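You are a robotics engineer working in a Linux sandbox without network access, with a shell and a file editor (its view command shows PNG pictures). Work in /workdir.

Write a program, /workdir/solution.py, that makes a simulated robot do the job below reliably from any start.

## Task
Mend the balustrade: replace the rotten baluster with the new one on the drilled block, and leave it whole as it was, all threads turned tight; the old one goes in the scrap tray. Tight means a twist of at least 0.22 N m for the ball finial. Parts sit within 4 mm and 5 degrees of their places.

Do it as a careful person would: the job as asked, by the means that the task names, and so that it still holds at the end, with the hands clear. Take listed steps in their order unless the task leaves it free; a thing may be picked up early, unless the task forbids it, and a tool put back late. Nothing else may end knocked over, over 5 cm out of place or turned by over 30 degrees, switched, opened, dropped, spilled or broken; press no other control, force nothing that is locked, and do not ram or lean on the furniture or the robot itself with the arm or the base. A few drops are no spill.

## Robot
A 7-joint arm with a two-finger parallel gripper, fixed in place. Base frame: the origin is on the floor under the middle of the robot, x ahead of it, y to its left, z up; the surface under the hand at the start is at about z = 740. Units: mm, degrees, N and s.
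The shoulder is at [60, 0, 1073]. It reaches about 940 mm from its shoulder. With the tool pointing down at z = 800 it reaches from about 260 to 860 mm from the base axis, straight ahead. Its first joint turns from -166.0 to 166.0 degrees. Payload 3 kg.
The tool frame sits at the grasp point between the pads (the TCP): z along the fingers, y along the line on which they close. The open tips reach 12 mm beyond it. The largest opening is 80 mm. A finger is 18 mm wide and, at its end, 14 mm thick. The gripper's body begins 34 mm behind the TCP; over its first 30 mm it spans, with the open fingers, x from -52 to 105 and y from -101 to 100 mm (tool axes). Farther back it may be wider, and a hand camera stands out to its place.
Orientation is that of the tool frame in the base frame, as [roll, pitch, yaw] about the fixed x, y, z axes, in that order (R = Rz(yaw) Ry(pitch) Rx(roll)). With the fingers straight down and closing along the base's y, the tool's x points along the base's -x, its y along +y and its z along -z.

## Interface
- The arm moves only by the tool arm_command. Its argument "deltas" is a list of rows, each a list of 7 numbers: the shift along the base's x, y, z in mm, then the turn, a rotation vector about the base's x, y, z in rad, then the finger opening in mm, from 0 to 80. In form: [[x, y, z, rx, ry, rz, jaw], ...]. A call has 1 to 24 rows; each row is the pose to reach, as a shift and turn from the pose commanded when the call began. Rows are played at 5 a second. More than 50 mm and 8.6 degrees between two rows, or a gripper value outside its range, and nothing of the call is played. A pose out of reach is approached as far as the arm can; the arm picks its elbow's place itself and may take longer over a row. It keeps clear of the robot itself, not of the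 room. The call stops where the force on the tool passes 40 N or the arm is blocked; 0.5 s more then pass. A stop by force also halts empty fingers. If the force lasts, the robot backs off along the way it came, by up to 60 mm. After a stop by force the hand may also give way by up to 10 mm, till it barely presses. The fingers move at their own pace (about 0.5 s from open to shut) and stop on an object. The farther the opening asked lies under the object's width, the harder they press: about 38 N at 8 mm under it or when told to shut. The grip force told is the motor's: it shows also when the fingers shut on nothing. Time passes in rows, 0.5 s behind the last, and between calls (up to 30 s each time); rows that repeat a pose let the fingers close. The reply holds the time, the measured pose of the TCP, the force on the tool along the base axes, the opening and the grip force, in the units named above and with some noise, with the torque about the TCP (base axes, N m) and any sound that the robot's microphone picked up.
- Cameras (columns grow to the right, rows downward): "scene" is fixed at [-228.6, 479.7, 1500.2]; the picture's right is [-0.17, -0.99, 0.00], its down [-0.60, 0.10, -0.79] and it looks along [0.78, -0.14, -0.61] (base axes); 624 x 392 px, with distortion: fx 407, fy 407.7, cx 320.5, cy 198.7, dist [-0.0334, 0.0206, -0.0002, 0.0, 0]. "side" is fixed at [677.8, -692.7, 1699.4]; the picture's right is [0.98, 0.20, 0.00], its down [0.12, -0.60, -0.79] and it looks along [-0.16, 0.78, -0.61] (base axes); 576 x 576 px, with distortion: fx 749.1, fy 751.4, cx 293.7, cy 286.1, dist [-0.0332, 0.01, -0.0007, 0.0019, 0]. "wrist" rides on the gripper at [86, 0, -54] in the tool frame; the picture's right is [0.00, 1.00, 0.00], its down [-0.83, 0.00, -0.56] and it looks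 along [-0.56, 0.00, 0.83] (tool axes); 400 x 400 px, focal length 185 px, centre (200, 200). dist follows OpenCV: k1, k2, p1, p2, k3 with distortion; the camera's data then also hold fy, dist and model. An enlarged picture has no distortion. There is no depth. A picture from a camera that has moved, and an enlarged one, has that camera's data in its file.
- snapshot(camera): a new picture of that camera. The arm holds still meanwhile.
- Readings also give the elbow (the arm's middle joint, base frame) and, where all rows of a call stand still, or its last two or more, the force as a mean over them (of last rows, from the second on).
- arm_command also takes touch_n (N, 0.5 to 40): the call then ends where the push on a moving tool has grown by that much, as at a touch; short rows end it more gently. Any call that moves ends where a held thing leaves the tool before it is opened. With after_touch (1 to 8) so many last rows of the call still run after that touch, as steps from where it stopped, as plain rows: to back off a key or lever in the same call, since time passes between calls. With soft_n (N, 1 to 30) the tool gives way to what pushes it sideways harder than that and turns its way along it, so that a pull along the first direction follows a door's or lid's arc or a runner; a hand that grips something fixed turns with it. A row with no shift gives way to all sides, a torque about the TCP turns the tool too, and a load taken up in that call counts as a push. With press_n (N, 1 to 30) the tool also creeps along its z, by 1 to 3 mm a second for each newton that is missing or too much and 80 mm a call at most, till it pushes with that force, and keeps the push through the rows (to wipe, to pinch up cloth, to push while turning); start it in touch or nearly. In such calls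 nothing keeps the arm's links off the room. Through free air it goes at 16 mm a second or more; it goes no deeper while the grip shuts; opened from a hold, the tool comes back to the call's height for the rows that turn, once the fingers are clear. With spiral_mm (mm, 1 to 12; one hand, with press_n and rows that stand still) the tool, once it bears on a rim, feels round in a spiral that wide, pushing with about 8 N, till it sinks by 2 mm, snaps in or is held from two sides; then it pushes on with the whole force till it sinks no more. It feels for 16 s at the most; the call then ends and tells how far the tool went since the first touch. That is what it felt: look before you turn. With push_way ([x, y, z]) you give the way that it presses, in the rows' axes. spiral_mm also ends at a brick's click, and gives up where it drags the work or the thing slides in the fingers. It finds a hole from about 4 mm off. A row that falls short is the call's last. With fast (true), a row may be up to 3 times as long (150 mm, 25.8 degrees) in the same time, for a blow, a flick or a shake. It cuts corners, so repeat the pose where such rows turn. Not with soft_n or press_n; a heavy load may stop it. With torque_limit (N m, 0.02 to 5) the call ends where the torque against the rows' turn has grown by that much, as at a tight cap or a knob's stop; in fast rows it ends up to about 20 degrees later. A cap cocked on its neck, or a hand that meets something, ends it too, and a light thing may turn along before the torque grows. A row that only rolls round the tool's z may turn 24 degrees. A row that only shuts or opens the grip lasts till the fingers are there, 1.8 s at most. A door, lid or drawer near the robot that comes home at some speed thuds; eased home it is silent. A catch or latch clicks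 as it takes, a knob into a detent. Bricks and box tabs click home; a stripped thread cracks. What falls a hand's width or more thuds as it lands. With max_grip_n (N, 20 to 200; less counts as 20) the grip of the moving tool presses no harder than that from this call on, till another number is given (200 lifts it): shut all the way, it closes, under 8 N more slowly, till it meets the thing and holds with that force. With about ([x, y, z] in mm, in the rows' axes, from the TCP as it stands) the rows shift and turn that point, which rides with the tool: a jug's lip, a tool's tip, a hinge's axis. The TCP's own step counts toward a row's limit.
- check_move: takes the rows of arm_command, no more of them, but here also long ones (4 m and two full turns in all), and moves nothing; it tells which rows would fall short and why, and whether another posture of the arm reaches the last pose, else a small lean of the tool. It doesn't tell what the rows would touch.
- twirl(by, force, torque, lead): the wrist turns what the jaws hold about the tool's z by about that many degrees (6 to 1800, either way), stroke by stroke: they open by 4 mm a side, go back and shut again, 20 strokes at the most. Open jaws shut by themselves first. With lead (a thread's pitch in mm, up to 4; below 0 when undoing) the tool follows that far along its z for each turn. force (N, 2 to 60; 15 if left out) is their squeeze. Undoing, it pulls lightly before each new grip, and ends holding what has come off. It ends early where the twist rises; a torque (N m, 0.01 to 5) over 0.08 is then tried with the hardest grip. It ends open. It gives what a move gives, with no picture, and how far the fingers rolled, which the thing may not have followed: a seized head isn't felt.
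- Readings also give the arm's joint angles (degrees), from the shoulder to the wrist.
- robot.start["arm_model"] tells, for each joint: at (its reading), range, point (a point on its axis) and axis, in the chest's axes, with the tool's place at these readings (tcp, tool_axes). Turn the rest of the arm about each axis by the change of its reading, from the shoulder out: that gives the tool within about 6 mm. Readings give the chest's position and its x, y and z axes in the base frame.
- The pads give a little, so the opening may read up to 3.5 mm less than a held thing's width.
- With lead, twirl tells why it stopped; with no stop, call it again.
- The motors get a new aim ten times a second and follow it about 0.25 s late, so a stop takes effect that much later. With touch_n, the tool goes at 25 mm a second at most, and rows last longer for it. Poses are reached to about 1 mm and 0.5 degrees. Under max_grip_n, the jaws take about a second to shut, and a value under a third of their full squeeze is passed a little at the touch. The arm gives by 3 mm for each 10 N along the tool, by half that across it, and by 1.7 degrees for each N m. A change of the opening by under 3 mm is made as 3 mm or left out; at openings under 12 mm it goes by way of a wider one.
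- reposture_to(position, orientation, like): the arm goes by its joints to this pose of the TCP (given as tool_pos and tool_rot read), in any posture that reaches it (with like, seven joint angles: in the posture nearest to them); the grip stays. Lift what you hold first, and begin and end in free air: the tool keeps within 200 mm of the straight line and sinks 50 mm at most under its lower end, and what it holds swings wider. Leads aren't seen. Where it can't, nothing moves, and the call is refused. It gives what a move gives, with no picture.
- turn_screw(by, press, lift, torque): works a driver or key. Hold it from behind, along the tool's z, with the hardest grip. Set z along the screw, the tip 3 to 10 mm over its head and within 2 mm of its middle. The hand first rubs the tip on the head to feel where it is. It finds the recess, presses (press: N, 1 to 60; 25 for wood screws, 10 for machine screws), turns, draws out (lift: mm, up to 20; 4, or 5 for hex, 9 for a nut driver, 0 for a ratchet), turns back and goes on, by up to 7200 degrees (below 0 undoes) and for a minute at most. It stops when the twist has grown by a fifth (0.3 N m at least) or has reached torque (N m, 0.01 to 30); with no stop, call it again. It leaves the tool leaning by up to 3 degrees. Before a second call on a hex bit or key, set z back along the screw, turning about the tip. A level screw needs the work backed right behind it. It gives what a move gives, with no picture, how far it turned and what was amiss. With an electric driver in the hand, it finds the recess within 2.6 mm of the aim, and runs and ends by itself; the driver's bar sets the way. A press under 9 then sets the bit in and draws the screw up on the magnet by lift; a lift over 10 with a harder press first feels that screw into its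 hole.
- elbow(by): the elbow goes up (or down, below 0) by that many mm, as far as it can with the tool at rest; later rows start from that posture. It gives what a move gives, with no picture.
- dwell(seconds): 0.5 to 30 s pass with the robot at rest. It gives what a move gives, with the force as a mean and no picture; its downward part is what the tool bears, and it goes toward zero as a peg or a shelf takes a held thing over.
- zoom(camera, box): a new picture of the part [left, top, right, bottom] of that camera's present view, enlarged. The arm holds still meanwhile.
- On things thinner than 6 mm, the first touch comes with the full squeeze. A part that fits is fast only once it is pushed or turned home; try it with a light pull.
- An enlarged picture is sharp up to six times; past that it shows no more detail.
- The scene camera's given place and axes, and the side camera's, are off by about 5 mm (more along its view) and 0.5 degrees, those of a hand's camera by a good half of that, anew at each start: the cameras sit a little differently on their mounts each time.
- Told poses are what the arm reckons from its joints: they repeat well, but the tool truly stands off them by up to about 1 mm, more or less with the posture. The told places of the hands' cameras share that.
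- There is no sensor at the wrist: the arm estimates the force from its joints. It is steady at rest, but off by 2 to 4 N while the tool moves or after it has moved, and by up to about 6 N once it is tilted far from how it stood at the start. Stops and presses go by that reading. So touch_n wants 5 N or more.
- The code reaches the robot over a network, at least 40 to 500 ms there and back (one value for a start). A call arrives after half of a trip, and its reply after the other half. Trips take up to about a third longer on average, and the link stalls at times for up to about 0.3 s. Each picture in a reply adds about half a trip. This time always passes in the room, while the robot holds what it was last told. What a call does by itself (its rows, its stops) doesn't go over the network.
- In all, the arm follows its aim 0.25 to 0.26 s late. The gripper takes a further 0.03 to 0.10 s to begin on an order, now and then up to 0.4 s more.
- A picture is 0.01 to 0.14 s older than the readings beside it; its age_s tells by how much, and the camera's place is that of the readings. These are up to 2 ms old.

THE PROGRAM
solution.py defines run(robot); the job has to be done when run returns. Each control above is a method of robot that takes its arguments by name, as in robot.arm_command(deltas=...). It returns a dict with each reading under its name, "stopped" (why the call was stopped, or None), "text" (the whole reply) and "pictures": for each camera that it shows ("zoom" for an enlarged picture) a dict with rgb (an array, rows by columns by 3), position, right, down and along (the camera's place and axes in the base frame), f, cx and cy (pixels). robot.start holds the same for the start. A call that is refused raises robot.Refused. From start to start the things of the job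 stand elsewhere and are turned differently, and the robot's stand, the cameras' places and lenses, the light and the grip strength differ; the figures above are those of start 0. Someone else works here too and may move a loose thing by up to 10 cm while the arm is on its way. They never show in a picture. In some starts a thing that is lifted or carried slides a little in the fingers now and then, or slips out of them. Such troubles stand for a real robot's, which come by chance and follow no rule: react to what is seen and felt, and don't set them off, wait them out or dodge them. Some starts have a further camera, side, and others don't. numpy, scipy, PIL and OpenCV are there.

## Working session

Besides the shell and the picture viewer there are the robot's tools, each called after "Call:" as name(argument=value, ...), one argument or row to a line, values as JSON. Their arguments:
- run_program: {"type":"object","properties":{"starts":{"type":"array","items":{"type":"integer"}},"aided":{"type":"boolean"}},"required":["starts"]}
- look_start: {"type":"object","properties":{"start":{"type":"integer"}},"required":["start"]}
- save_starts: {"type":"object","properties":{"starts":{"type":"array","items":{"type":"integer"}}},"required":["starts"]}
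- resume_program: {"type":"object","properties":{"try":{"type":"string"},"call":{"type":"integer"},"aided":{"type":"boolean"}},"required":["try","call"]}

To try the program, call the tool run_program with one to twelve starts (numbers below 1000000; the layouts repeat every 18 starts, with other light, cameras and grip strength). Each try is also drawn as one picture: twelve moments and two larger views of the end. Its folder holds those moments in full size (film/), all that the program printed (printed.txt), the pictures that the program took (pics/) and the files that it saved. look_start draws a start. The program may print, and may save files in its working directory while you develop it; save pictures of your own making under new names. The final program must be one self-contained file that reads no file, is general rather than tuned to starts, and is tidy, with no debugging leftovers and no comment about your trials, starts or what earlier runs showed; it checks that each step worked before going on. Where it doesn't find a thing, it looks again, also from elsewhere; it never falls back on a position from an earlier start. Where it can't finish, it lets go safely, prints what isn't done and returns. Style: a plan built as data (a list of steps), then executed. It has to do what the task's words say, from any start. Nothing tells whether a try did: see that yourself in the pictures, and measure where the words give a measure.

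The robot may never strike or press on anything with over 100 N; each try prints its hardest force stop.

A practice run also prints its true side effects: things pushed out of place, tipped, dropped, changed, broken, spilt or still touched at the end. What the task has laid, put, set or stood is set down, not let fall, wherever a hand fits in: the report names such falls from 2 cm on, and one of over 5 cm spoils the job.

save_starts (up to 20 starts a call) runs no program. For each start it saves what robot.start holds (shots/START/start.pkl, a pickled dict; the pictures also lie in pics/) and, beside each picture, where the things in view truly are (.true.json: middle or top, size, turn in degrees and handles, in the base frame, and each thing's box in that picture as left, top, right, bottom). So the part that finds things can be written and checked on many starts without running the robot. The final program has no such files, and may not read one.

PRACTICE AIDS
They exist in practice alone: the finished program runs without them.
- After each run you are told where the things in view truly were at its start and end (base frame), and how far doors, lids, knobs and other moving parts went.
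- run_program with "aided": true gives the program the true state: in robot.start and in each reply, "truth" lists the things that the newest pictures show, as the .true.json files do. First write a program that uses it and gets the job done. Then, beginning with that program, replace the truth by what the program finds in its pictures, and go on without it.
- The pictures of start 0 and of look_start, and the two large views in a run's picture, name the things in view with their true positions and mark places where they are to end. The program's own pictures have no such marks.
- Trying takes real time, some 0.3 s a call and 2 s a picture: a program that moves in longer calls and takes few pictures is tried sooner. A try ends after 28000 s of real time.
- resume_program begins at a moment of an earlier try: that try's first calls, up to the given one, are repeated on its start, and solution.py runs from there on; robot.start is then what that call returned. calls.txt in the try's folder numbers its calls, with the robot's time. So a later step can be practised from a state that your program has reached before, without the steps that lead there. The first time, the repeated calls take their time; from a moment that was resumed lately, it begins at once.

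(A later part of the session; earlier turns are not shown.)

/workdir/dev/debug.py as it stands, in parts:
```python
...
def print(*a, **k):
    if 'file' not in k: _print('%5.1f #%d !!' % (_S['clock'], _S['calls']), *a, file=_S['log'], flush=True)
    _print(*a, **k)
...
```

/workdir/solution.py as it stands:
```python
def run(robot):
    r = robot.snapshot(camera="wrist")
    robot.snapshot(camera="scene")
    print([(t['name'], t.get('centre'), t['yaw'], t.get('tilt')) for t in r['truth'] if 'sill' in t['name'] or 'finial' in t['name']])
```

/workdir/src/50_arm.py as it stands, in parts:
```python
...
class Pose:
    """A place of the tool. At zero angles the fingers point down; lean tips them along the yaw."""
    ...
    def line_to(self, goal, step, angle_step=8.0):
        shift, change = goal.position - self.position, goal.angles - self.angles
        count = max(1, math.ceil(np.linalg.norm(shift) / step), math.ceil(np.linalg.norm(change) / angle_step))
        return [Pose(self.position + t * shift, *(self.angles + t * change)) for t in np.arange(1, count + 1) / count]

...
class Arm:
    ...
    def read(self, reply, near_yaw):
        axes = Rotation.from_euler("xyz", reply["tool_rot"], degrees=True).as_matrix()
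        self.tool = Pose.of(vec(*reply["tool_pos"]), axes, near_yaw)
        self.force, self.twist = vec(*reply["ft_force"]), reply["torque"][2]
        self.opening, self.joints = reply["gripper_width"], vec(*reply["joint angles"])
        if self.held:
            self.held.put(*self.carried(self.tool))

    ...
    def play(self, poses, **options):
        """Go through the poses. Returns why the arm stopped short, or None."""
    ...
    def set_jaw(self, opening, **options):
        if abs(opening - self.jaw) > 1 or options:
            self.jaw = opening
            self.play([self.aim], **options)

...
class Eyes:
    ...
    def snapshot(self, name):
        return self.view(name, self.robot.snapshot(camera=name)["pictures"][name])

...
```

Call:
resume_program(
  try="045_start109",
  call=122,
  aided=true,
)

```text
start 109: the program ran to its end; ended at 268 s after 2 calls; force stops 0; side effects: grille finial is still touched; picture: runs/047_start109/film.png
truly, at the start (base frame, mm): balustrade sill middle [782.0, 310.0, 846.0], turned -61.0 degrees; baluster middle [743.0, 381.0, 841.0], turned -61.0 degrees; baluster middle [522.0, 147.0, 829.0], turned -54.0 degrees; baluster middle [796.0, 286.0, 841.0], turned -61.0 degrees; baluster middle [822.0, 239.0, 841.0], turned -61.0 degrees; drilled rail middle [782.0, 310.0, 913.0], turned -61.0 degrees; handrail middle [782.0, 310.0, 931.0], turned -61.0 degrees; ball finial middle [716.0, 428.0, 965.0], turned -61.0 degrees; ball finial middle [849.0, 192.0, 965.0], turned -61.0 degrees; rotten baluster middle [769.0, 333.0, 841.0], turned -61.0 degrees; scrap tray top [452.0, 442.0, 744.0], turned -26.0 degrees
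truly, at the end (base frame, mm): balustrade sill middle [855.0, 425.0, 846.0], turned -1.0 degrees; baluster middle [774.0, 427.0, 841.0], turned -1.0 degrees; baluster middle [522.0, 147.0, 829.0], turned -54.0 degrees; baluster middle [882.0, 425.0, 841.0], turned -1.0 degrees; baluster middle [936.0, 424.0, 841.0], turned -1.0 degrees; drilled rail middle [855.0, 425.0, 913.0], turned -1.0 degrees; handrail middle [855.0, 425.0, 931.0], turned -1.0 degrees; ball finial middle [720.0, 428.0, 965.0], turned -31.0 degrees; ball finial middle [692.0, -35.0, 763.0], turned 141.0 degrees; rotten baluster middle [828.0, 425.0, 841.0], turned -1.0 degrees; scrap tray top [452.0, 442.0, 744.0], turned -26.0 degrees; scrap tray middle [452.0, 442.0, 755.0], turned -26.0 degrees; leaflet middle [534.0, 738.0, 873.0], turned -36.0 degrees; drilled block middle [522.0, 147.0, 752.0], turned -54.0 degrees
[('balustrade sill', [855.0, 425.0, 846.0], -1.0, 0), ('ball finial', [720.0, 428.0, 965.0], -31.0, 0), ('ball finial', [692.0, -35.0, 763.0], 141.0, 0)]
```

Call:
resume_program(
  try="045_start109",
  call=119,
  aided=true,
)

```text
start 109: the program ran to its end; ended at 260 s after 2 calls; force stops 0; side effects: grille finial is still touched; picture: runs/048_start109/film.png
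truly, at the start (base frame, mm): balustrade sill middle [782.0, 310.0, 846.0], turned -61.0 degrees; baluster middle [743.0, 381.0, 841.0], turned -61.0 degrees; baluster middle [522.0, 147.0, 829.0], turned -54.0 degrees; baluster middle [796.0, 286.0, 841.0], turned -61.0 degrees; baluster middle [822.0, 239.0, 841.0], turned -61.0 degrees; drilled rail middle [782.0, 310.0, 913.0], turned -61.0 degrees; handrail middle [782.0, 310.0, 931.0], turned -61.0 degrees; ball finial middle [716.0, 428.0, 965.0], turned -61.0 degrees; ball finial middle [849.0, 192.0, 965.0], turned -61.0 degrees; rotten baluster middle [769.0, 333.0, 841.0], turned -61.0 degrees; scrap tray top [452.0, 442.0, 744.0], turned -26.0 degrees
truly, at the end (base frame, mm): balustrade sill middle [855.0, 424.0, 846.0], turned -1.0 degrees; baluster middle [774.0, 425.0, 841.0], turned 0.0 degrees; baluster middle [522.0, 147.0, 829.0], turned -54.0 degrees; baluster middle [882.0, 424.0, 841.0], turned 0.0 degrees; baluster middle [936.0, 423.0, 841.0], turned 0.0 degrees; drilled rail middle [855.0, 424.0, 913.0], turned -1.0 degrees; handrail middle [855.0, 424.0, 931.0], turned -1.0 degrees; ball finial middle [720.0, 426.0, 965.0], turned -31.0 degrees; rotten baluster middle [828.0, 424.0, 841.0], turned 0.0 degrees; scrap tray top [452.0, 442.0, 744.0], turned -26.0 degrees; scrap tray middle [452.0, 442.0, 755.0], turned -26.0 degrees; leaflet middle [534.0, 738.0, 873.0], turned -36.0 degrees; drilled block middle [522.0, 147.0, 752.0], turned -54.0 degrees
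[('balustrade sill', [855.0, 424.0, 846.0], -1.0, 0), ('ball finial', [720.0, 426.0, 965.0], -31.0, 0)]
```

```bash
cd /workdir && ls runs/048_start109/pics runs/048_start109/film; awk '/== 2 /{f=1} /== 3 /{f=0} f' runs/045_start109/log.txt | grep -v 'search<' | sed -E 's/ +/ /g; s/\[ /[/g' | cut -c1-170 | head -16
```

```text
runs/048_start109/film:
00_243s.png
01_243s.png
02_260s.png
03_260s.png
04_260s.png
05_260s.png
06_260s.png
07_260s.png
08_260s.png
09_260s.png
10_260s.png
11_260s.png

runs/048_start109/pics:
153_wrist.json
153_wrist.png
154_scene.json
154_scene.png
 33.0 #16 == 2 unscrew the first finial
 33.0 #16 choose reach_for 14 [-46.3 17. 0. ]
 41.8 #17 hop<travel<reach_for 24 [794.4 261.1 1050.7] F [0.7 0.4 -0.3] Tz -0.04 w 52.1 J 22 41 0 62 -14 68 63 sw -1
 43.2 #18 hop<travel<reach_for 4 [836.7 205.4 1031.8] F [-0.9 0.3 0.7] Tz -0.07 w 52.1 J 19 50 -2 50 -13 72 67 sw 0
 43.2 #19 fit1 confirm<locate v11 sill 9 0.88 [785.4 309.2 739. ] yaw 119.3 tilt 0.1 d [0.6 -0.9 -0.3] 
 43.2 #19 fit2 confirm<locate v11 first finial 1 0.89 [850.5 191.5 970. ] yaw 119.3 tilt 0.1 d [-0.3 0.3 0.3] 
 44.4 #20 hop<reach_for<grip_ball 2 [841.7 200.1 1010.2] F [0. -0.1 2.3] Tz -0.1 w 52.1 J 19 51 -3 51 -13 70 67 sw 0
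 47.1 #21 reach_for<grip_ball<unscrew 9 {'touch_n': 8} [850.9 191.4 969.6] F [-0.6 -0.1 0.8] Tz -0.09 w 52.1 J 18 55 -3 51 -13 66 67 sw 0
 47.1 #22 fit3 confirm<reach_for v12 first finial 1 0.94 [849.8 191.5 970.1] yaw 119.3 tilt 0.3 d [-0.8 0. 0.1] 
 48.0 #23 move<reach_for<grip_ball 1 [849.9 191.4 970.1] F [0.3 0.7 0.7] Tz -0.12 w 52.1 J 18 54 -3 51 -13 66 67 sw 0
 49.0 #24 shut_on<unscrew<take_off_finial 1 {'max_grip_n': 200} [849.6 191.2 970. ] F [-1.7 -0.2 0.4] Tz -0.04 w 32.9 J 18 54 -3 52 -13 66 67 sw 0
 52.6 #25 unscrew<take_off_finial<f 15 [849.2 192.5 970.1] F [-0.4 3.2 0.3] Tz 0.07 w 32.9 J -5 58 32 52 -13 65 -58 sw -29
 53.5 #26 unscrew<take_off_finial<f 1 [850. 191.3 970. ] F [0.1 -0.1 0. ] Tz -0.14 w 51.8 J -5 58 32 52 -13 65 -58 sw -29
 57.1 #27 unscrew<take_off_finial<f 15 [849.1 191.2 969.7] F [-0.2 -0.6 -0.2] Tz -0.17 w 51.8 J 17 54 0 52 -16 65 69 sw -1
 58.1 #28 shut_on<unscrew<take_off_finial 1 {'max_grip_n': 200} [849.1 191.4 970.4] F [-1. -1.6 0.7] Tz -0.17 w 32.9 J 17 54 0 52 -16 65 68 sw -1
 61.6 #29 unscrew<take_off_finial<f 15 [848.8 191.8 970.7] F [-2.9 1.6 0. ] Tz 0.05 w 32.9 J -5 58 32 52 -13 66 -58 sw -29
```

View /workdir/runs/048_start109/film.png

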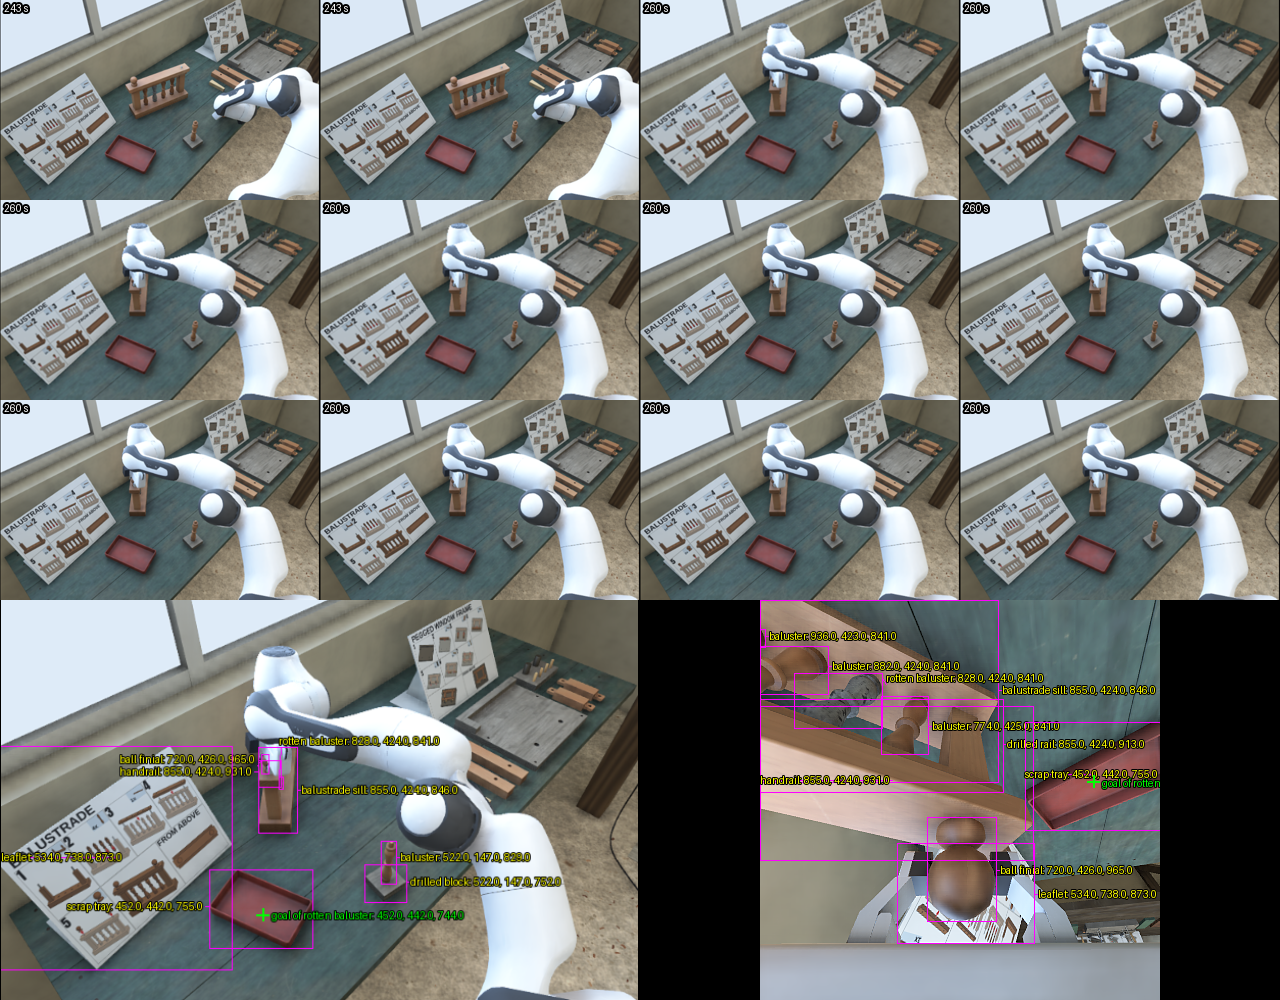

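```bash
cd /workdir && cat > dev/x_stroke.py <<'EOF'

def run(robot):
    arm = Arm(robot); arm.jaw = 24.0
    lean = 10.0
    arm.aim = Pose([720.1, 428.1, 969.5], -47.1, lean)
    poses = arm.aim.line_to(Pose([720.1, 428.1, 970.05], 112.9, lean), 5.0, 8.4)
    k = 0
    for n in _PIECES:
        s = arm.play(poses[k:k + n]); k += n
        r = robot.snapshot(camera='scene')
        print(k, 'yaw %.0f' % arm.tool.yaw, arm.tool.position, 'F', arm.force, 'Tz', arm.twist, 'w', arm.opening, s, [(t['yaw'], t.get('tilt'), t['centre']) for t in r['truth'] if 'sill' in t['name'] or ('finial' in t['name'] and t['centre'][2] > 900)])
EOF
cat src/[1-9]*.py dev/x_stroke.py > solution.py; echo "_PIECES = (2,2,2,2,4,4,4)" >> solution.py
```

```text
(no output)
```

Call:
resume_program(
  try="045_start109",
  call=118,
  aided=true,
)

```text
start 109: the program ran to its end; ended at 265 s after 14 calls; force stops 0; side effects: grille finial is still touched; picture: runs/049_start109/film.png
truly, at the start (base frame, mm): balustrade sill middle [782.0, 310.0, 846.0], turned -61.0 degrees; baluster middle [743.0, 381.0, 841.0], turned -61.0 degrees; baluster middle [522.0, 147.0, 829.0], turned -54.0 degrees; baluster middle [796.0, 286.0, 841.0], turned -61.0 degrees; baluster middle [822.0, 239.0, 841.0], turned -61.0 degrees; drilled rail middle [782.0, 310.0, 913.0], turned -61.0 degrees; handrail middle [782.0, 310.0, 931.0], turned -61.0 degrees; ball finial middle [716.0, 428.0, 965.0], turned -61.0 degrees; ball finial middle [849.0, 192.0, 965.0], turned -61.0 degrees; rotten baluster middle [769.0, 333.0, 841.0], turned -61.0 degrees; scrap tray top [452.0, 442.0, 744.0], turned -26.0 degrees
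truly, at the end (base frame, mm): balustrade sill middle [855.0, 421.0, 846.0], turned 1.0 degrees; baluster middle [774.0, 421.0, 841.0], turned 1.0 degrees; baluster middle [522.0, 147.0, 829.0], turned -54.0 degrees; baluster middle [882.0, 422.0, 841.0], turned 2.0 degrees; baluster middle [936.0, 423.0, 841.0], turned 2.0 degrees; drilled rail middle [855.0, 422.0, 913.0], turned 1.0 degrees; handrail middle [855.0, 422.0, 931.0], turned 1.0 degrees; ball finial middle [720.0, 420.0, 965.0], turned -29.0 degrees; rotten baluster middle [828.0, 421.0, 841.0], turned 1.0 degrees; scrap tray top [452.0, 442.0, 744.0], turned -26.0 degrees; scrap tray middle [452.0, 442.0, 755.0], turned -26.0 degrees; leaflet middle [534.0, 738.0, 873.0], turned -36.0 degrees; drilled block middle [522.0, 147.0, 752.0], turned -54.0 degrees
2 yaw -31 [720.9 427.1 969.1] F [-0.1 -3.2  0.2] Tz -0.06 w 33.5 None [(-52.0, 0, [803.0, 322.0, 846.0]), (-83.0, 0, [719.0, 427.0, 965.0])]
4 yaw -16 [720.9 427.1 969.2] F [ 1.  -3.   0.2] Tz -0.4 w 33.8 None [(-37.0, 0, [828.0, 346.0, 846.0]), (-68.0, 0, [720.0, 427.0, 965.0])]
6 yaw 1 [720.6 428.6 969. ] F [ 2.5 -0.3 -1. ] Tz -0.1 w 33.8 None [(-22.0, 0, [845.0, 379.0, 846.0]), (-53.0, 0, [720.0, 429.0, 965.0])]
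8 yaw 17 [719.8 428.1 969.1] F [-1.2 -1.3  0.9] Tz 0.01 w 33.8 None [(-7.0, 0, [853.0, 411.0, 846.0]), (-38.0, 0, [719.0, 428.0, 965.0])]
12 yaw 47 [720.7 427.3 969.3] F [-0.7 -0.7  0.4] Tz -0.96 w 33.2 None [(-1.0, 0, [855.0, 425.0, 846.0]), (-32.0, 0, [720.0, 428.0, 965.0])]
16 yaw 80 [720.6 427.5 969.2] F [-3.  -1.   0.2] Tz -0.96 w 33.5 None [(-1.0, 0, [855.0, 424.0, 846.0]), (-31.0, 0, [720.0, 426.0, 965.0])]
20 yaw 113 [716.1 430.6 969.8] F [-12.1  -1.5   0.8] Tz -0.05 w 31.6 None [(1.0, 0, [855.0, 421.0, 846.0]), (-29.0, 0, [720.0, 420.0, 965.0])]
```

```bash
cd /workdir && cat > dev/x_stroke.py <<'EOF'

def run(robot):
    arm = Arm(robot); arm.jaw = 52.0
    lean = 10.0
    def state(k):
        r = robot.snapshot(camera='scene')
        print(k, 'yaw %.1f' % arm.tool.yaw, arm.tool.position, 'F', arm.force, 'Tz', arm.twist, 'w', arm.opening, [(t['yaw'], t.get('tilt'), t['centre']) for t in r['truth'] if 'sill' in t['name'] or 'rail' in t['name'] or ('finial' in t['name'] and t['centre'][2] > 900)])
    arm.aim = Pose([720.1, 428.1, 969.5], -47.1, lean)
    state('open')
    arm.set_jaw(24.0, max_grip_n=200)
    state('shut')
    robot.zoom(camera='wrist', box=[130, 190, 270, 330])
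    for k in range(8):
        arm.play([Pose(arm.aim.position, arm.aim.yaw + 2, lean)])
        state(k)
    robot.zoom(camera='wrist', box=[130, 190, 270, 330])
EOF
cat src/[1-9]*.py dev/x_stroke.py > solution.py
```

```text
(no output)
```

Call:
resume_program(
  try="045_start109",
  call=117,
  aided=true,
)

```text
start 109: the program ran to its end; ended at 263 s after 21 calls; force stops 0; side effects: grille finial is still touched; picture: runs/050_start109/film.png
truly, at the start (base frame, mm): balustrade sill middle [782.0, 310.0, 846.0], turned -61.0 degrees; baluster middle [743.0, 381.0, 841.0], turned -61.0 degrees; baluster middle [522.0, 147.0, 829.0], turned -54.0 degrees; baluster middle [796.0, 286.0, 841.0], turned -61.0 degrees; baluster middle [822.0, 239.0, 841.0], turned -61.0 degrees; drilled rail middle [782.0, 310.0, 913.0], turned -61.0 degrees; handrail middle [782.0, 310.0, 931.0], turned -61.0 degrees; ball finial middle [716.0, 428.0, 965.0], turned -61.0 degrees; ball finial middle [849.0, 192.0, 965.0], turned -61.0 degrees; rotten baluster middle [769.0, 333.0, 841.0], turned -61.0 degrees; scrap tray top [452.0, 442.0, 744.0], turned -26.0 degrees
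truly, at the end (base frame, mm): balustrade sill middle [784.0, 310.0, 846.0], turned -61.0 degrees; baluster middle [745.0, 381.0, 841.0], turned -61.0 degrees; baluster middle [522.0, 147.0, 829.0], turned -54.0 degrees; baluster middle [797.0, 287.0, 841.0], turned -60.0 degrees; baluster middle [823.0, 240.0, 841.0], turned -61.0 degrees; drilled rail middle [784.0, 310.0, 913.0], turned -61.0 degrees; handrail middle [784.0, 310.0, 931.0], turned -61.0 degrees; ball finial middle [719.0, 428.0, 965.0], turned -45.0 degrees; ball finial middle [692.0, -35.0, 763.0], turned 141.0 degrees; rotten baluster middle [771.0, 334.0, 841.0], turned -60.0 degrees; scrap tray top [452.0, 442.0, 744.0], turned -26.0 degrees; scrap tray middle [452.0, 442.0, 755.0], turned -26.0 degrees; leaflet middle [534.0, 738.0, 873.0], turned -36.0 degrees; drilled block middle [522.0, 147.0, 752.0], turned -54.0 degrees
open yaw -47.2 [719.8 428.4 969. ] F [ 0.8 -0.6  0.1] Tz -0.14 w 51.8 [(-61.0, 0, [784.0, 310.0, 846.0]), (-61.0, 0, [784.0, 310.0, 913.0]), (-61.0, 0, [784.0, 310.0, 931.0]), (-61.0, 0, [719.0, 428.0, 965.0])]
shut yaw -47.2 [719.8 428.1 969. ] F [-0.3 -1.4  0. ] Tz -0.14 w 32.9 [(-61.0, 0, [784.0, 310.0, 846.0]), (-61.0, 0, [784.0, 310.0, 913.0]), (-61.0, 0, [784.0, 310.0, 931.0]), (-61.0, 0, [719.0, 428.0, 965.0])]
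0 yaw -45.2 [719.8 428.1 969. ] F [ 2.4 -1.  -0.2] Tz -0.02 w 32.9 [(-61.0, 0, [784.0, 310.0, 846.0]), (-61.0, 0, [784.0, 310.0, 913.0]), (-61.0, 0, [784.0, 310.0, 931.0]), (-59.0, 0, [719.0, 428.0, 965.0])]
1 yaw -43.4 [719.8 428.1 969. ] F [ 1.6 -0.2 -0.3] Tz -0.05 w 32.9 [(-61.0, 0, [784.0, 310.0, 846.0]), (-61.0, 0, [784.0, 310.0, 913.0]), (-61.0, 0, [784.0, 310.0, 931.0]), (-57.0, 0, [719.0, 428.0, 965.0])]
2 yaw -41.3 [719.9 428.1 969. ] F [ 1.   0.2 -0.7] Tz -0.25 w 32.9 [(-61.0, 0, [784.0, 310.0, 846.0]), (-61.0, 0, [784.0, 310.0, 913.0]), (-61.0, 0, [784.0, 310.0, 931.0]), (-55.0, 0, [719.0, 428.0, 965.0])]
3 yaw -39.4 [719.9 428.1 969. ] F [ 1.4  0.5 -0.9] Tz -0.13 w 32.9 [(-61.0, 0, [784.0, 310.0, 846.0]), (-61.0, 0, [784.0, 310.0, 913.0]), (-61.0, 0, [784.0, 310.0, 931.0]), (-54.0, 0, [719.0, 428.0, 965.0])]
4 yaw -37.2 [719.9 428.1 969. ] F [ 1.2  1.3 -0.3] Tz -0.15 w 32.9 [(-61.0, 0, [784.0, 310.0, 846.0]), (-61.0, 0, [784.0, 310.0, 913.0]), (-61.0, 0, [784.0, 310.0, 931.0]), (-51.0, 0, [719.0, 428.0, 965.0])]
5 yaw -35.0 [719.9 428.1 969. ] F [0.5 0.8 0. ] Tz -0.18 w 32.9 [(-61.0, 0, [784.0, 310.0, 846.0]), (-61.0, 0, [784.0, 310.0, 913.0]), (-61.0, 0, [784.0, 310.0, 931.0]), (-49.0, 0, [719.0, 428.0, 965.0])]
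6 yaw -33.2 [719.9 428.2 969. ] F [-0.3  0.4  0.2] Tz -0.01 w 32.9 [(-61.0, 0, [784.0, 310.0, 846.0]), (-61.0, 0, [784.0, 310.0, 913.0]), (-61.0, 0, [784.0, 310.0, 931.0]), (-48.0, 0, [719.0, 428.0, 965.0])]
7 yaw -31.1 [719.9 428.2 969. ] F [-0.6  1.   0.1] Tz -0.17 w 32.9 [(-61.0, 0, [784.0, 310.0, 846.0]), (-61.0, 0, [784.0, 310.0, 913.0]), (-61.0, 0, [784.0, 310.0, 931.0]), (-45.0, 0, [719.0, 428.0, 965.0])]
```

```bash
cd /workdir && cat > dev/x_stroke.py <<'EOF'

def run(robot):
    arm = Arm(robot); arm.jaw = 24.0
    lean = 10.0
    def state(k):
        r = robot.snapshot(camera='scene')
        print(k, 'yaw %.1f' % arm.tool.yaw, arm.tool.position, 'F', arm.force, 'Tz', arm.twist, 'w', arm.opening, [(t['yaw'], t.get('tilt'), t['centre']) for t in r['truth'] if 'sill' in t['name'] or ('finial' in t['name'] and t['centre'][2] > 900)])
    arm.aim = Pose([720.1, 428.1, 969.5], -47.1, lean)
    state('shut')
    for k in range(6):
        arm.play([Pose(arm.aim.position, arm.aim.yaw + 2, lean)])
        state(k)
    for k in range(6):
        arm.play([Pose(arm.aim.position, arm.aim.yaw + 8, lean)], press_n=28, push_way=[0,0,-1]); arm.aim = Pose(arm.tool.position, arm.aim.yaw, lean)
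        state(k)
EOF
cat src/[1-9]*.py dev/x_stroke.py > solution.py
```

```text
(no output)
```

Call:
resume_program(
  try="045_start109",
  call=118,
  aided=true,
)

```text
start 109: the program ran to its end; ended at 266 s after 25 calls; force stops 0; side effects: grille finial is still touched; picture: runs/051_start109/film.png
truly, at the start (base frame, mm): balustrade sill middle [782.0, 310.0, 846.0], turned -61.0 degrees; baluster middle [743.0, 381.0, 841.0], turned -61.0 degrees; baluster middle [522.0, 147.0, 829.0], turned -54.0 degrees; baluster middle [796.0, 286.0, 841.0], turned -61.0 degrees; baluster middle [822.0, 239.0, 841.0], turned -61.0 degrees; drilled rail middle [782.0, 310.0, 913.0], turned -61.0 degrees; handrail middle [782.0, 310.0, 931.0], turned -61.0 degrees; ball finial middle [716.0, 428.0, 965.0], turned -61.0 degrees; ball finial middle [849.0, 192.0, 965.0], turned -61.0 degrees; rotten baluster middle [769.0, 333.0, 841.0], turned -61.0 degrees; scrap tray top [452.0, 442.0, 744.0], turned -26.0 degrees
truly, at the end (base frame, mm): balustrade sill middle [784.0, 310.0, 846.0], turned -61.0 degrees; baluster middle [745.0, 381.0, 841.0], turned -61.0 degrees; baluster middle [522.0, 147.0, 829.0], turned -54.0 degrees; baluster middle [797.0, 287.0, 841.0], turned -60.0 degrees; baluster middle [823.0, 240.0, 841.0], turned -61.0 degrees; drilled rail middle [784.0, 310.0, 913.0], turned -61.0 degrees; handrail middle [784.0, 310.0, 931.0], turned -61.0 degrees; ball finial middle [719.0, 429.0, 965.0], turned -2.0 degrees; ball finial middle [692.0, -35.0, 763.0], turned 141.0 degrees; rotten baluster middle [771.0, 334.0, 841.0], turned -60.0 degrees; scrap tray top [452.0, 442.0, 744.0], turned -26.0 degrees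; scrap tray middle [452.0, 442.0, 755.0], turned -26.0 degrees; leaflet middle [534.0, 738.0, 873.0], turned -36.0 degrees; drilled block middle [522.0, 147.0, 752.0], turned -54.0 degrees
shut yaw -47.2 [719.8 428.1 969.1] F [-0.7 -2.   0. ] Tz -0.12 w 32.9 [(-61.0, 0, [784.0, 310.0, 846.0]), (-61.0, 0, [719.0, 428.0, 965.0])]
0 yaw -45.2 [719.8 428.1 969.1] F [ 2.4 -1.8 -0.2] Tz -0.16 w 32.9 [(-61.0, 0, [784.0, 310.0, 846.0]), (-59.0, 0, [719.0, 428.0, 965.0])]
1 yaw -43.4 [719.8 428.1 969.1] F [ 1.9 -1.  -0.4] Tz -0.05 w 32.9 [(-61.0, 0, [784.0, 310.0, 846.0]), (-57.0, 0, [719.0, 428.0, 965.0])]
2 yaw -41.3 [719.8 428.1 969.1] F [ 1.3 -0.4  0.6] Tz -0.17 w 32.9 [(-61.0, 0, [784.0, 310.0, 846.0]), (-55.0, 0, [719.0, 428.0, 965.0])]
3 yaw -39.4 [719.8 428.1 969.1] F [ 1.   1.3 -0.5] Tz -0.06 w 32.9 [(-61.0, 0, [784.0, 310.0, 846.0]), (-53.0, 0, [719.0, 428.0, 965.0])]
4 yaw -37.2 [719.9 428.1 969.1] F [1.1 0.7 0.4] Tz -0.2 w 32.9 [(-61.0, 0, [784.0, 310.0, 846.0]), (-51.0, 0, [719.0, 428.0, 965.0])]
5 yaw -35.2 [719.9 428.2 969.1] F [0.6 0.1 0.3] Tz 0.03 w 32.9 [(-61.0, 0, [784.0, 310.0, 846.0]), (-49.0, 0, [719.0, 428.0, 965.0])]
0 yaw -27.3 [719.9 428.2 969.1] F [-1.2 -1.3 10. ] Tz -0.19 w 32.9 [(-61.0, 0, [784.0, 310.0, 846.0]), (-42.0, 0, [719.0, 428.0, 965.0])]
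1 yaw -19.1 [719.9 428.2 969.1] F [-1.5 -1.1 15.8] Tz -0.04 w 32.9 [(-61.0, 0, [784.0, 310.0, 846.0]), (-33.0, 0, [719.0, 428.0, 965.0])]
2 yaw -11.1 [720.  428.3 969.1] F [-3.8 -2.3 23.8] Tz -0.08 w 32.9 [(-61.0, 0, [784.0, 310.0, 846.0]), (-26.0, 0, [719.0, 429.0, 965.0])]
3 yaw -3.1 [720.1 428.4 969.1] F [-4.1 -4.8 27.1] Tz 0.06 w 32.9 [(-61.0, 0, [784.0, 310.0, 846.0]), (-18.0, 0, [719.0, 429.0, 965.0])]
4 yaw 4.7 [720.1 428.5 969. ] F [-5.2 -4.8 26. ] Tz 0.01 w 32.9 [(-61.0, 0, [784.0, 310.0, 846.0]), (-10.0, 0, [719.0, 429.0, 965.0])]
5 yaw 12.7 [720.2 428.6 969. ] F [-5.7 -2.8 26.6] Tz -0.01 w 32.9 [(-61.0, 0, [784.0, 310.0, 846.0]), (-2.0, 0, [719.0, 429.0, 965.0])]
```

```bash
cd /workdir && cat > dev/x_stroke.py <<'EOF'

def run(robot):
    arm = Arm(robot); arm.jaw = 24.0
    lean = 10.0
    def state(k):
        r = robot.snapshot(camera='wrist')
        t = [t['yaw'] for t in r['truth'] if 'sill' in t['name'] or ('finial' in t['name'] and t['centre'][2] > 900)]
        print(k, 'yaw %.1f' % arm.tool.yaw, 'Tz', arm.twist, 'w', arm.opening, t)
        return t
    arm.aim = start = Pose([720.1, 428.1, 969.5], -47.1, lean)
    for step in _STEPS:
        arm.play(start.line_to(Pose(start.position, start.yaw + 16, lean), 5, step))
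        t = state('step %s' % step)
        if abs(t[0] + 61) > 3: break
        arm.play(arm.aim.line_to(start, 5, 2.0))
EOF
cat src/[1-9]*.py dev/x_stroke.py > solution.py; echo "_STEPS = (2, 3, 4, 5.4, 8, 8, 8, 8)" >> solution.py
```

```text
(no output)
```

Call:
resume_program(
  try="045_start109",
  call=118,
  aided=true,
)

```text
start 109: the program ran to its end; ended at 284 s after 24 calls; force stops 0; side effects: grille finial is still touched; picture: runs/052_start109/film.png
truly, at the start (base frame, mm): balustrade sill middle [782.0, 310.0, 846.0], turned -61.0 degrees; baluster middle [743.0, 381.0, 841.0], turned -61.0 degrees; baluster middle [522.0, 147.0, 829.0], turned -54.0 degrees; baluster middle [796.0, 286.0, 841.0], turned -61.0 degrees; baluster middle [822.0, 239.0, 841.0], turned -61.0 degrees; drilled rail middle [782.0, 310.0, 913.0], turned -61.0 degrees; handrail middle [782.0, 310.0, 931.0], turned -61.0 degrees; ball finial middle [716.0, 428.0, 965.0], turned -61.0 degrees; ball finial middle [849.0, 192.0, 965.0], turned -61.0 degrees; rotten baluster middle [769.0, 333.0, 841.0], turned -61.0 degrees; scrap tray top [452.0, 442.0, 744.0], turned -26.0 degrees
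truly, at the end (base frame, mm): balustrade sill middle [783.0, 311.0, 846.0], turned -62.0 degrees; baluster middle [744.0, 382.0, 841.0], turned -62.0 degrees; baluster middle [522.0, 147.0, 829.0], turned -54.0 degrees; baluster middle [795.0, 287.0, 841.0], turned -60.0 degrees; baluster middle [821.0, 239.0, 841.0], turned -60.0 degrees; drilled rail middle [782.0, 311.0, 913.0], turned -62.0 degrees; handrail middle [782.0, 311.0, 931.0], turned -62.0 degrees; ball finial middle [719.0, 429.0, 965.0], turned -33.0 degrees; ball finial middle [692.0, -35.0, 763.0], turned 141.0 degrees; rotten baluster middle [770.0, 334.0, 841.0], turned -61.0 degrees; scrap tray top [452.0, 442.0, 744.0], turned -26.0 degrees; scrap tray middle [452.0, 442.0, 755.0], turned -26.0 degrees; leaflet middle [534.0, 738.0, 873.0], turned -36.0 degrees; drilled block middle [522.0, 147.0, 752.0], turned -54.0 degrees
step 2 yaw -31.3 Tz -0.26 w 32.9 [-61.0, -45.0]
step 3 yaw -31.2 Tz 0.03 w 32.9 [-61.0, -45.0]
step 4 yaw -31.1 Tz -0.25 w 33.2 [-62.0, -18.0]
step 5.4 yaw -31.0 Tz 0.1 w 32.9 [-62.0, -17.0]
step 8 yaw -31.2 Tz 0.0 w 32.9 [-62.0, -18.0]
step 8 yaw -31.1 Tz -0.17 w 32.9 [-62.0, -17.0]
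step 8 yaw -31.1 Tz -0.14 w 32.9 [-62.0, -17.0]
step 8 yaw -31.0 Tz -0.14 w 32.9 [-62.0, -17.0]
```

```bash
cd /workdir && cat > dev/x_stroke.py <<'EOF'

def run(robot):
    arm = Arm(robot); arm.jaw = 24.0
    lean = 10.0
    def state():
        r = robot.zoom(camera='wrist', box=[150, 200, 250, 300])
        f = [t['yaw'] for t in r['truth'] if ('finial' in t['name'] and t['centre'][2] > 900)]
        s = [t['yaw'] for t in r['truth'] if ('sill' in t['name'] or 'handrail' in t['name'])]
        return '%.0f:f%s s%s T%.2f w%.1f' % (arm.tool.yaw + 47, int(f[0] + 61), int(s[0] + 61) if s else '?', arm.twist, arm.opening)
    arm.aim = start = Pose([720.1, 428.1, 969.5], -47.1, lean)
    def to(a, step):
        arm.play(arm.aim.line_to(Pose(start.position, start.yaw + a, lean), 5, step)); return state()
    for step in (2, 3, 4, 4, 8, 8, 8):
        print(step, to(16, step), '|', to(0, 2), flush=True)
    print([to(a, 2) for a in range(-4, -50, -4)])
    print([to(a, 2) for a in range(-44, 10, 4)])
EOF
cat src/[1-9]*.py dev/x_stroke.py > solution.py
```

```text
(no output)
```

Call:
resume_program(
  try="045_start109",
  call=118,
  aided=true,
)

```text
start 109: the program ran to its end; ended at 310 s after 80 calls; force stops 0; side effects: grille finial is still touched; picture: runs/053_start109/film.png
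truly, at the start (base frame, mm): balustrade sill middle [782.0, 310.0, 846.0], turned -61.0 degrees; baluster middle [743.0, 381.0, 841.0], turned -61.0 degrees; baluster middle [522.0, 147.0, 829.0], turned -54.0 degrees; baluster middle [796.0, 286.0, 841.0], turned -61.0 degrees; baluster middle [822.0, 239.0, 841.0], turned -61.0 degrees; drilled rail middle [782.0, 310.0, 913.0], turned -61.0 degrees; handrail middle [782.0, 310.0, 931.0], turned -61.0 degrees; ball finial middle [716.0, 428.0, 965.0], turned -61.0 degrees; ball finial middle [849.0, 192.0, 965.0], turned -61.0 degrees; rotten baluster middle [769.0, 333.0, 841.0], turned -61.0 degrees; scrap tray top [452.0, 442.0, 744.0], turned -26.0 degrees
truly, at the end (base frame, mm): balustrade sill middle [759.0, 298.0, 846.0], turned -73.0 degrees; baluster middle [734.0, 376.0, 841.0], turned -72.0 degrees; baluster middle [522.0, 147.0, 829.0], turned -54.0 degrees; baluster middle [766.0, 273.0, 841.0], turned -72.0 degrees; baluster middle [783.0, 221.0, 841.0], turned -72.0 degrees; drilled rail middle [760.0, 299.0, 914.0], turned -73.0 degrees; handrail middle [760.0, 299.0, 932.0], turned -73.0 degrees; ball finial middle [720.0, 428.0, 966.0], turned -56.0 degrees; ball finial middle [692.0, -35.0, 763.0], turned 141.0 degrees; rotten baluster middle [750.0, 324.0, 841.0], turned -72.0 degrees; scrap tray top [452.0, 442.0, 744.0], turned -26.0 degrees; scrap tray middle [452.0, 442.0, 755.0], turned -26.0 degrees; leaflet middle [534.0, 738.0, 873.0], turned -36.0 degrees; drilled block middle [522.0, 147.0, 752.0], turned -54.0 degrees
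2 16:f16 s0 T-0.26 w32.9 | 0:f0 s0 T0.08 w32.9
3 16:f16 s0 T-0.12 w32.9 | 0:f0 s0 T0.05 w32.9
4 16:f16 s0 T-0.18 w32.9 | 0:f0 s0 T0.23 w32.9
4 16:f16 s0 T-0.10 w32.9 | 0:f0 s0 T0.02 w32.9
8 16:f15 s0 T0.04 w32.9 | 0:f0 s0 T0.04 w32.9
8 16:f15 s0 T-0.12 w32.9 | 0:f-1 s0 T0.08 w32.9
8 16:f15 s0 T-0.17 w32.9 | 0:f-1 s0 T0.14 w32.9
['-4:f-5 s0 T0.31 w32.9', '-7:f-8 s0 T0.35 w32.9', '-11:f-12 s0 T0.43 w32.9', '-15:f-16 s0 T0.62 w32.9', '-19:f-19 s0 T0.65 w32.9', '-23:f-23 s-1 T0.70 w32.9', '-27:f-26 s-3 T0.63 w33.2', '-32:f-29 s-5 T0.19 w33.2', '-34:f-31 s-7 T0.17 w33.2', '-38:f-34 s-11 T0.31 w33.2', '-38:f-35 s-11 T0.48 w33.2', '-40:f-37 s-13 T0.36 w33.5']
['-40:f-37 s-13 T0.30 w33.5', '-38:f-36 s-12 T-0.39 w33.2', '-37:f-35 s-12 T-0.26 w33.2', '-33:f-35 s-12 T-0.77 w32.9', '-29:f-32 s-12 T-0.74 w33.2', '-25:f-28 s-12 T-0.60 w33.2', '-20:f-24 s-12 T-0.50 w33.2', '-16:f-20 s-12 T-0.59 w33.2', '-12:f-16 s-12 T-0.36 w33.2', '-8:f-11 s-12 T-0.33 w33.2', '-4:f-7 s-12 T-0.31 w33.2', '0:f-3 s-12 T-0.01 w33.2', '4:f1 s-12 T0.02 w33.2', '8:f5 s-12 T-0.03 w33.2']
```

```bash
cd /workdir && cat > dev/x_stroke.py <<'EOF'

def run(robot):
    arm = Arm(robot); arm.jaw = 24.0
    lean = 10.0
    def state():
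        r = robot.zoom(camera='wrist', box=[150, 200, 250, 300])
        f = [t['yaw'] for t in r['truth'] if ('finial' in t['name'] and t['centre'][2] > 900)]
        s = [t['yaw'] for t in r['truth'] if ('sill' in t['name'] or 'handrail' in t['name'])]
        return '%.0f:f%s s%s rel%d T%.2f w%.1f Fz%.0f z%.1f' % (arm.tool.yaw + 47, int(f[0] + 61), int(s[0] + 61), f[0] - s[0], arm.twist, arm.opening, arm.force[2], arm.tool.position[2])
    start = Pose([720.1, 428.1, 969.5], -47.1, lean); arm.aim = Pose(start.position, -31.1, lean)
    def to(a, step, dz=0, hold=0, **o):
        goal = Pose(start.position + dz * UP, start.yaw + a, lean)
        s = arm.play(arm.aim.line_to(goal, 2, step) + [goal] * hold, **o); return state() + (' ' + s if s else '')
    print(state())
    print('back', to(7, 2))
    for dz in (-6, -9, -12):
        arm.set_jaw(52); to(0, 8); arm.set_jaw(24)
        print('press', to(0, 2, dz, 2))
        for a in (4, 8, 12, 16): print('  ', to(a, 2, dz))
        print('up', to(16, 2))
EOF
cat src/[1-9]*.py dev/x_stroke.py > solution.py; cat runs/049_start109/calls.txt | sed -n '117,122p'
```

```text
117 254.5 s arm_command
118 255.4 s arm_command
119 256.4 s arm_command
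120 256.5 s snapshot
121 257.5 s arm_command
122 257.5 s snapshot
```

Call:
resume_program(
  try="049_start109",
  call=120,
  aided=true,
)

```text
start 109: the program ran to its end; ended at 294 s after 51 calls; force stops 0; side effects: grille finial is still touched; picture: runs/054_start109/film.png
truly, at the start (base frame, mm): balustrade sill middle [782.0, 310.0, 846.0], turned -61.0 degrees; baluster middle [743.0, 381.0, 841.0], turned -61.0 degrees; baluster middle [522.0, 147.0, 829.0], turned -54.0 degrees; baluster middle [796.0, 286.0, 841.0], turned -61.0 degrees; baluster middle [822.0, 239.0, 841.0], turned -61.0 degrees; drilled rail middle [782.0, 310.0, 913.0], turned -61.0 degrees; handrail middle [782.0, 310.0, 931.0], turned -61.0 degrees; ball finial middle [716.0, 428.0, 965.0], turned -61.0 degrees; ball finial middle [849.0, 192.0, 965.0], turned -61.0 degrees; rotten baluster middle [769.0, 333.0, 841.0], turned -61.0 degrees; scrap tray top [452.0, 442.0, 744.0], turned -26.0 degrees
truly, at the end (base frame, mm): balustrade sill middle [802.0, 323.0, 850.0], turned -52.0 degrees; baluster middle [752.0, 387.0, 847.0], turned -52.0 degrees; baluster middle [522.0, 147.0, 829.0], turned -54.0 degrees; baluster middle [818.0, 302.0, 844.0], turned -51.0 degrees; baluster middle [852.0, 259.0, 843.0], turned -52.0 degrees; drilled rail middle [804.0, 322.0, 917.0], turned -52.0 degrees; handrail middle [804.0, 322.0, 935.0], turned -52.0 degrees; ball finial middle [722.0, 427.0, 972.0], turned -81.0 degrees; ball finial middle [692.0, -35.0, 763.0], turned 141.0 degrees; rotten baluster middle [785.0, 344.0, 845.0], turned -51.0 degrees; scrap tray top [452.0, 442.0, 744.0], turned -26.0 degrees; scrap tray middle [452.0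, 442.0, 755.0], turned -26.0 degrees; leaflet middle [534.0, 738.0, 873.0], turned -36.0 degrees; drilled block middle [522.0, 147.0, 752.0], turned -54.0 degrees
15:f-22 s9 rel-31 T0.03 w33.5 Fz0 z969.2
back 8:f-23 s9 rel-32 T0.60 w32.9 Fz1 z969.1
press -0:f-23 s9 rel-32 T-0.05 w32.9 Fz9 z969.0
   3:f-22 s9 rel-31 T-0.45 w32.5 Fz10 z968.7
   7:f-22 s9 rel-31 T-0.41 w32.2 Fz7 z968.5
   11:f-22 s9 rel-31 T-0.62 w32.2 Fz7 z968.3
   14:f-22 s9 rel-31 T-0.87 w32.5 Fz7 z968.0
up 15:f-21 s9 rel-30 T-0.54 w32.5 Fz-0 z968.0
press 0:f-21 s9 rel-30 T-0.01 w32.9 Fz14 z969.1 the pose was not reached
   3:f-21 s9 rel-30 T-0.44 w32.5 Fz23 z968.4
   7:f-21 s9 rel-30 T-0.10 w32.2 Fz23 z967.4
   11:f-21 s9 rel-30 T-0.50 w32.2 Fz23 z966.5
   14:f-21 s9 rel-30 T-0.58 w32.5 Fz21 z965.5
up 15:f-21 s9 rel-30 T-0.32 w32.5 Fz8 z965.5
press -0:f-21 s9 rel-30 T-0.03 w28.8 Fz5 z960.2
   4:f-20 s9 rel-29 T-0.47 w28.5 Fz4 z959.9
   8:f-20 s9 rel-29 T-0.44 w28.8 Fz4 z959.1
   11:f-20 s9 rel-29 T-0.44 w28.8 Fz4 z959.1
   15:f-20 s9 rel-29 T-0.31 w28.8 Fz4 z958.7
up 16:f-20 s9 rel-29 T-0.29 w28.8 Fz-10 z966.0
```

```bash
cd /workdir && python3 - <<'EOF'
s=open('dev/x_stroke.py').read()
i=s.index("    print('back'")
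s=s[:i]+'''    for k in range(12):
        arm.set_jaw(52); to(_OFF * (k % 4), 8); arm.set_jaw(24)
        print(k, 'w', arm.opening, to(_OFF * (k % 4) + 8, 2), '|', to(_OFF * (k % 4) + 16, 2))
_OFF = 7
'''
open('dev/x_stroke.py','w').write(s)
EOF
cat src/[1-9]*.py dev/x_stroke.py > solution.py
```

```text
(no output)
```

Call:
resume_program(
  try="049_start109",
  call=120,
  aided=true,
)

```text
start 109: the program ran to its end; ended at 332 s after 97 calls; force stops 0; side effects: grille finial is still touched; picture: runs/055_start109/film.png
truly, at the start (base frame, mm): balustrade sill middle [782.0, 310.0, 846.0], turned -61.0 degrees; baluster middle [743.0, 381.0, 841.0], turned -61.0 degrees; baluster middle [522.0, 147.0, 829.0], turned -54.0 degrees; baluster middle [796.0, 286.0, 841.0], turned -61.0 degrees; baluster middle [822.0, 239.0, 841.0], turned -61.0 degrees; drilled rail middle [782.0, 310.0, 913.0], turned -61.0 degrees; handrail middle [782.0, 310.0, 931.0], turned -61.0 degrees; ball finial middle [716.0, 428.0, 965.0], turned -61.0 degrees; ball finial middle [849.0, 192.0, 965.0], turned -61.0 degrees; rotten baluster middle [769.0, 333.0, 841.0], turned -61.0 degrees; scrap tray top [452.0, 442.0, 744.0], turned -26.0 degrees
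truly, at the end (base frame, mm): balustrade sill middle [821.0, 332.0, 846.0], turned -44.0 degrees; baluster middle [763.0, 388.0, 841.0], turned -44.0 degrees; baluster middle [522.0, 147.0, 829.0], turned -54.0 degrees; baluster middle [841.0, 313.0, 841.0], turned -42.0 degrees; baluster middle [880.0, 276.0, 841.0], turned -43.0 degrees; drilled rail middle [822.0, 333.0, 914.0], turned -44.0 degrees; handrail middle [823.0, 333.0, 932.0], turned -44.0 degrees; ball finial middle [725.0, 426.0, 966.0], turned 64.0 degrees; ball finial middle [692.0, -35.0, 763.0], turned 141.0 degrees; rotten baluster middle [802.0, 350.0, 841.0], turned -43.0 degrees; scrap tray top [452.0, 442.0, 744.0], turned -26.0 degrees; scrap tray middle [452.0, 442.0, 755.0], turned -26.0 degrees; leaflet middle [534.0, 738.0, 873.0], turned -36.0 degrees; drilled block middle [522.0, 147.0, 752.0], turned -54.0 degrees
15:f-22 s9 rel-31 T0.03 w33.5 Fz0 z969.2
0 w 33.8 7:f-22 s9 rel-31 T-0.45 w33.2 Fz-0 z969.0 | 15:f-17 s14 rel-31 T-0.61 w32.9 Fz0 z969.3
1 w 33.5 14:f-17 s14 rel-31 T-0.60 w32.9 Fz0 z969.2 | 22:f-12 s18 rel-30 T-0.53 w32.9 Fz2 z969.7
2 w 32.5 21:f-12 s18 rel-30 T-0.64 w32.2 Fz0 z969.3 | 29:f-12 s18 rel-30 T-0.62 w32.9 Fz0 z969.5
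3 w 32.2 28:f-7 s18 rel-25 T-0.62 w32.5 Fz1 z969.1 | 36:f1 s18 rel-17 T-0.34 w32.5 Fz-0 z969.1
4 w 32.2 7:f8 s18 rel-10 T-0.53 w32.9 Fz1 z969.4 | 15:f16 s18 rel-2 T-0.35 w32.9 Fz1 z969.6
5 w 33.5 14:f24 s18 rel6 T-0.17 w33.5 Fz2 z969.8 | 23:f32 s18 rel14 T0.09 w33.5 Fz4 z969.9
6 w 33.8 22:f40 s18 rel22 T-0.11 w33.8 Fz0 z969.3 | 30:f48 s18 rel30 T0.00 w33.8 Fz1 z969.4
7 w 32.9 29:f56 s18 rel38 T-0.12 w32.9 Fz2 z969.3 | 36:f64 s18 rel46 T-0.05 w32.9 Fz-0 z969.5
8 w 32.9 8:f72 s18 rel54 T-0.04 w32.9 Fz0 z969.2 | 16:f80 s17 rel63 T-0.15 w32.9 Fz2 z969.1
9 w 33.8 15:f87 s18 rel69 T-0.07 w33.8 Fz1 z969.3 | 23:f95 s17 rel78 T-0.24 w33.8 Fz1 z969.4
10 w 33.5 22:f103 s17 rel86 T0.02 w33.5 Fz2 z969.5 | 30:f111 s17 rel94 T-0.21 w33.5 Fz3 z969.7
11 w 32.9 29:f117 s17 rel100 T-0.16 w32.9 Fz0 z969.2 | 37:f125 s17 rel108 T-0.17 w32.9 Fz0 z969.3
```

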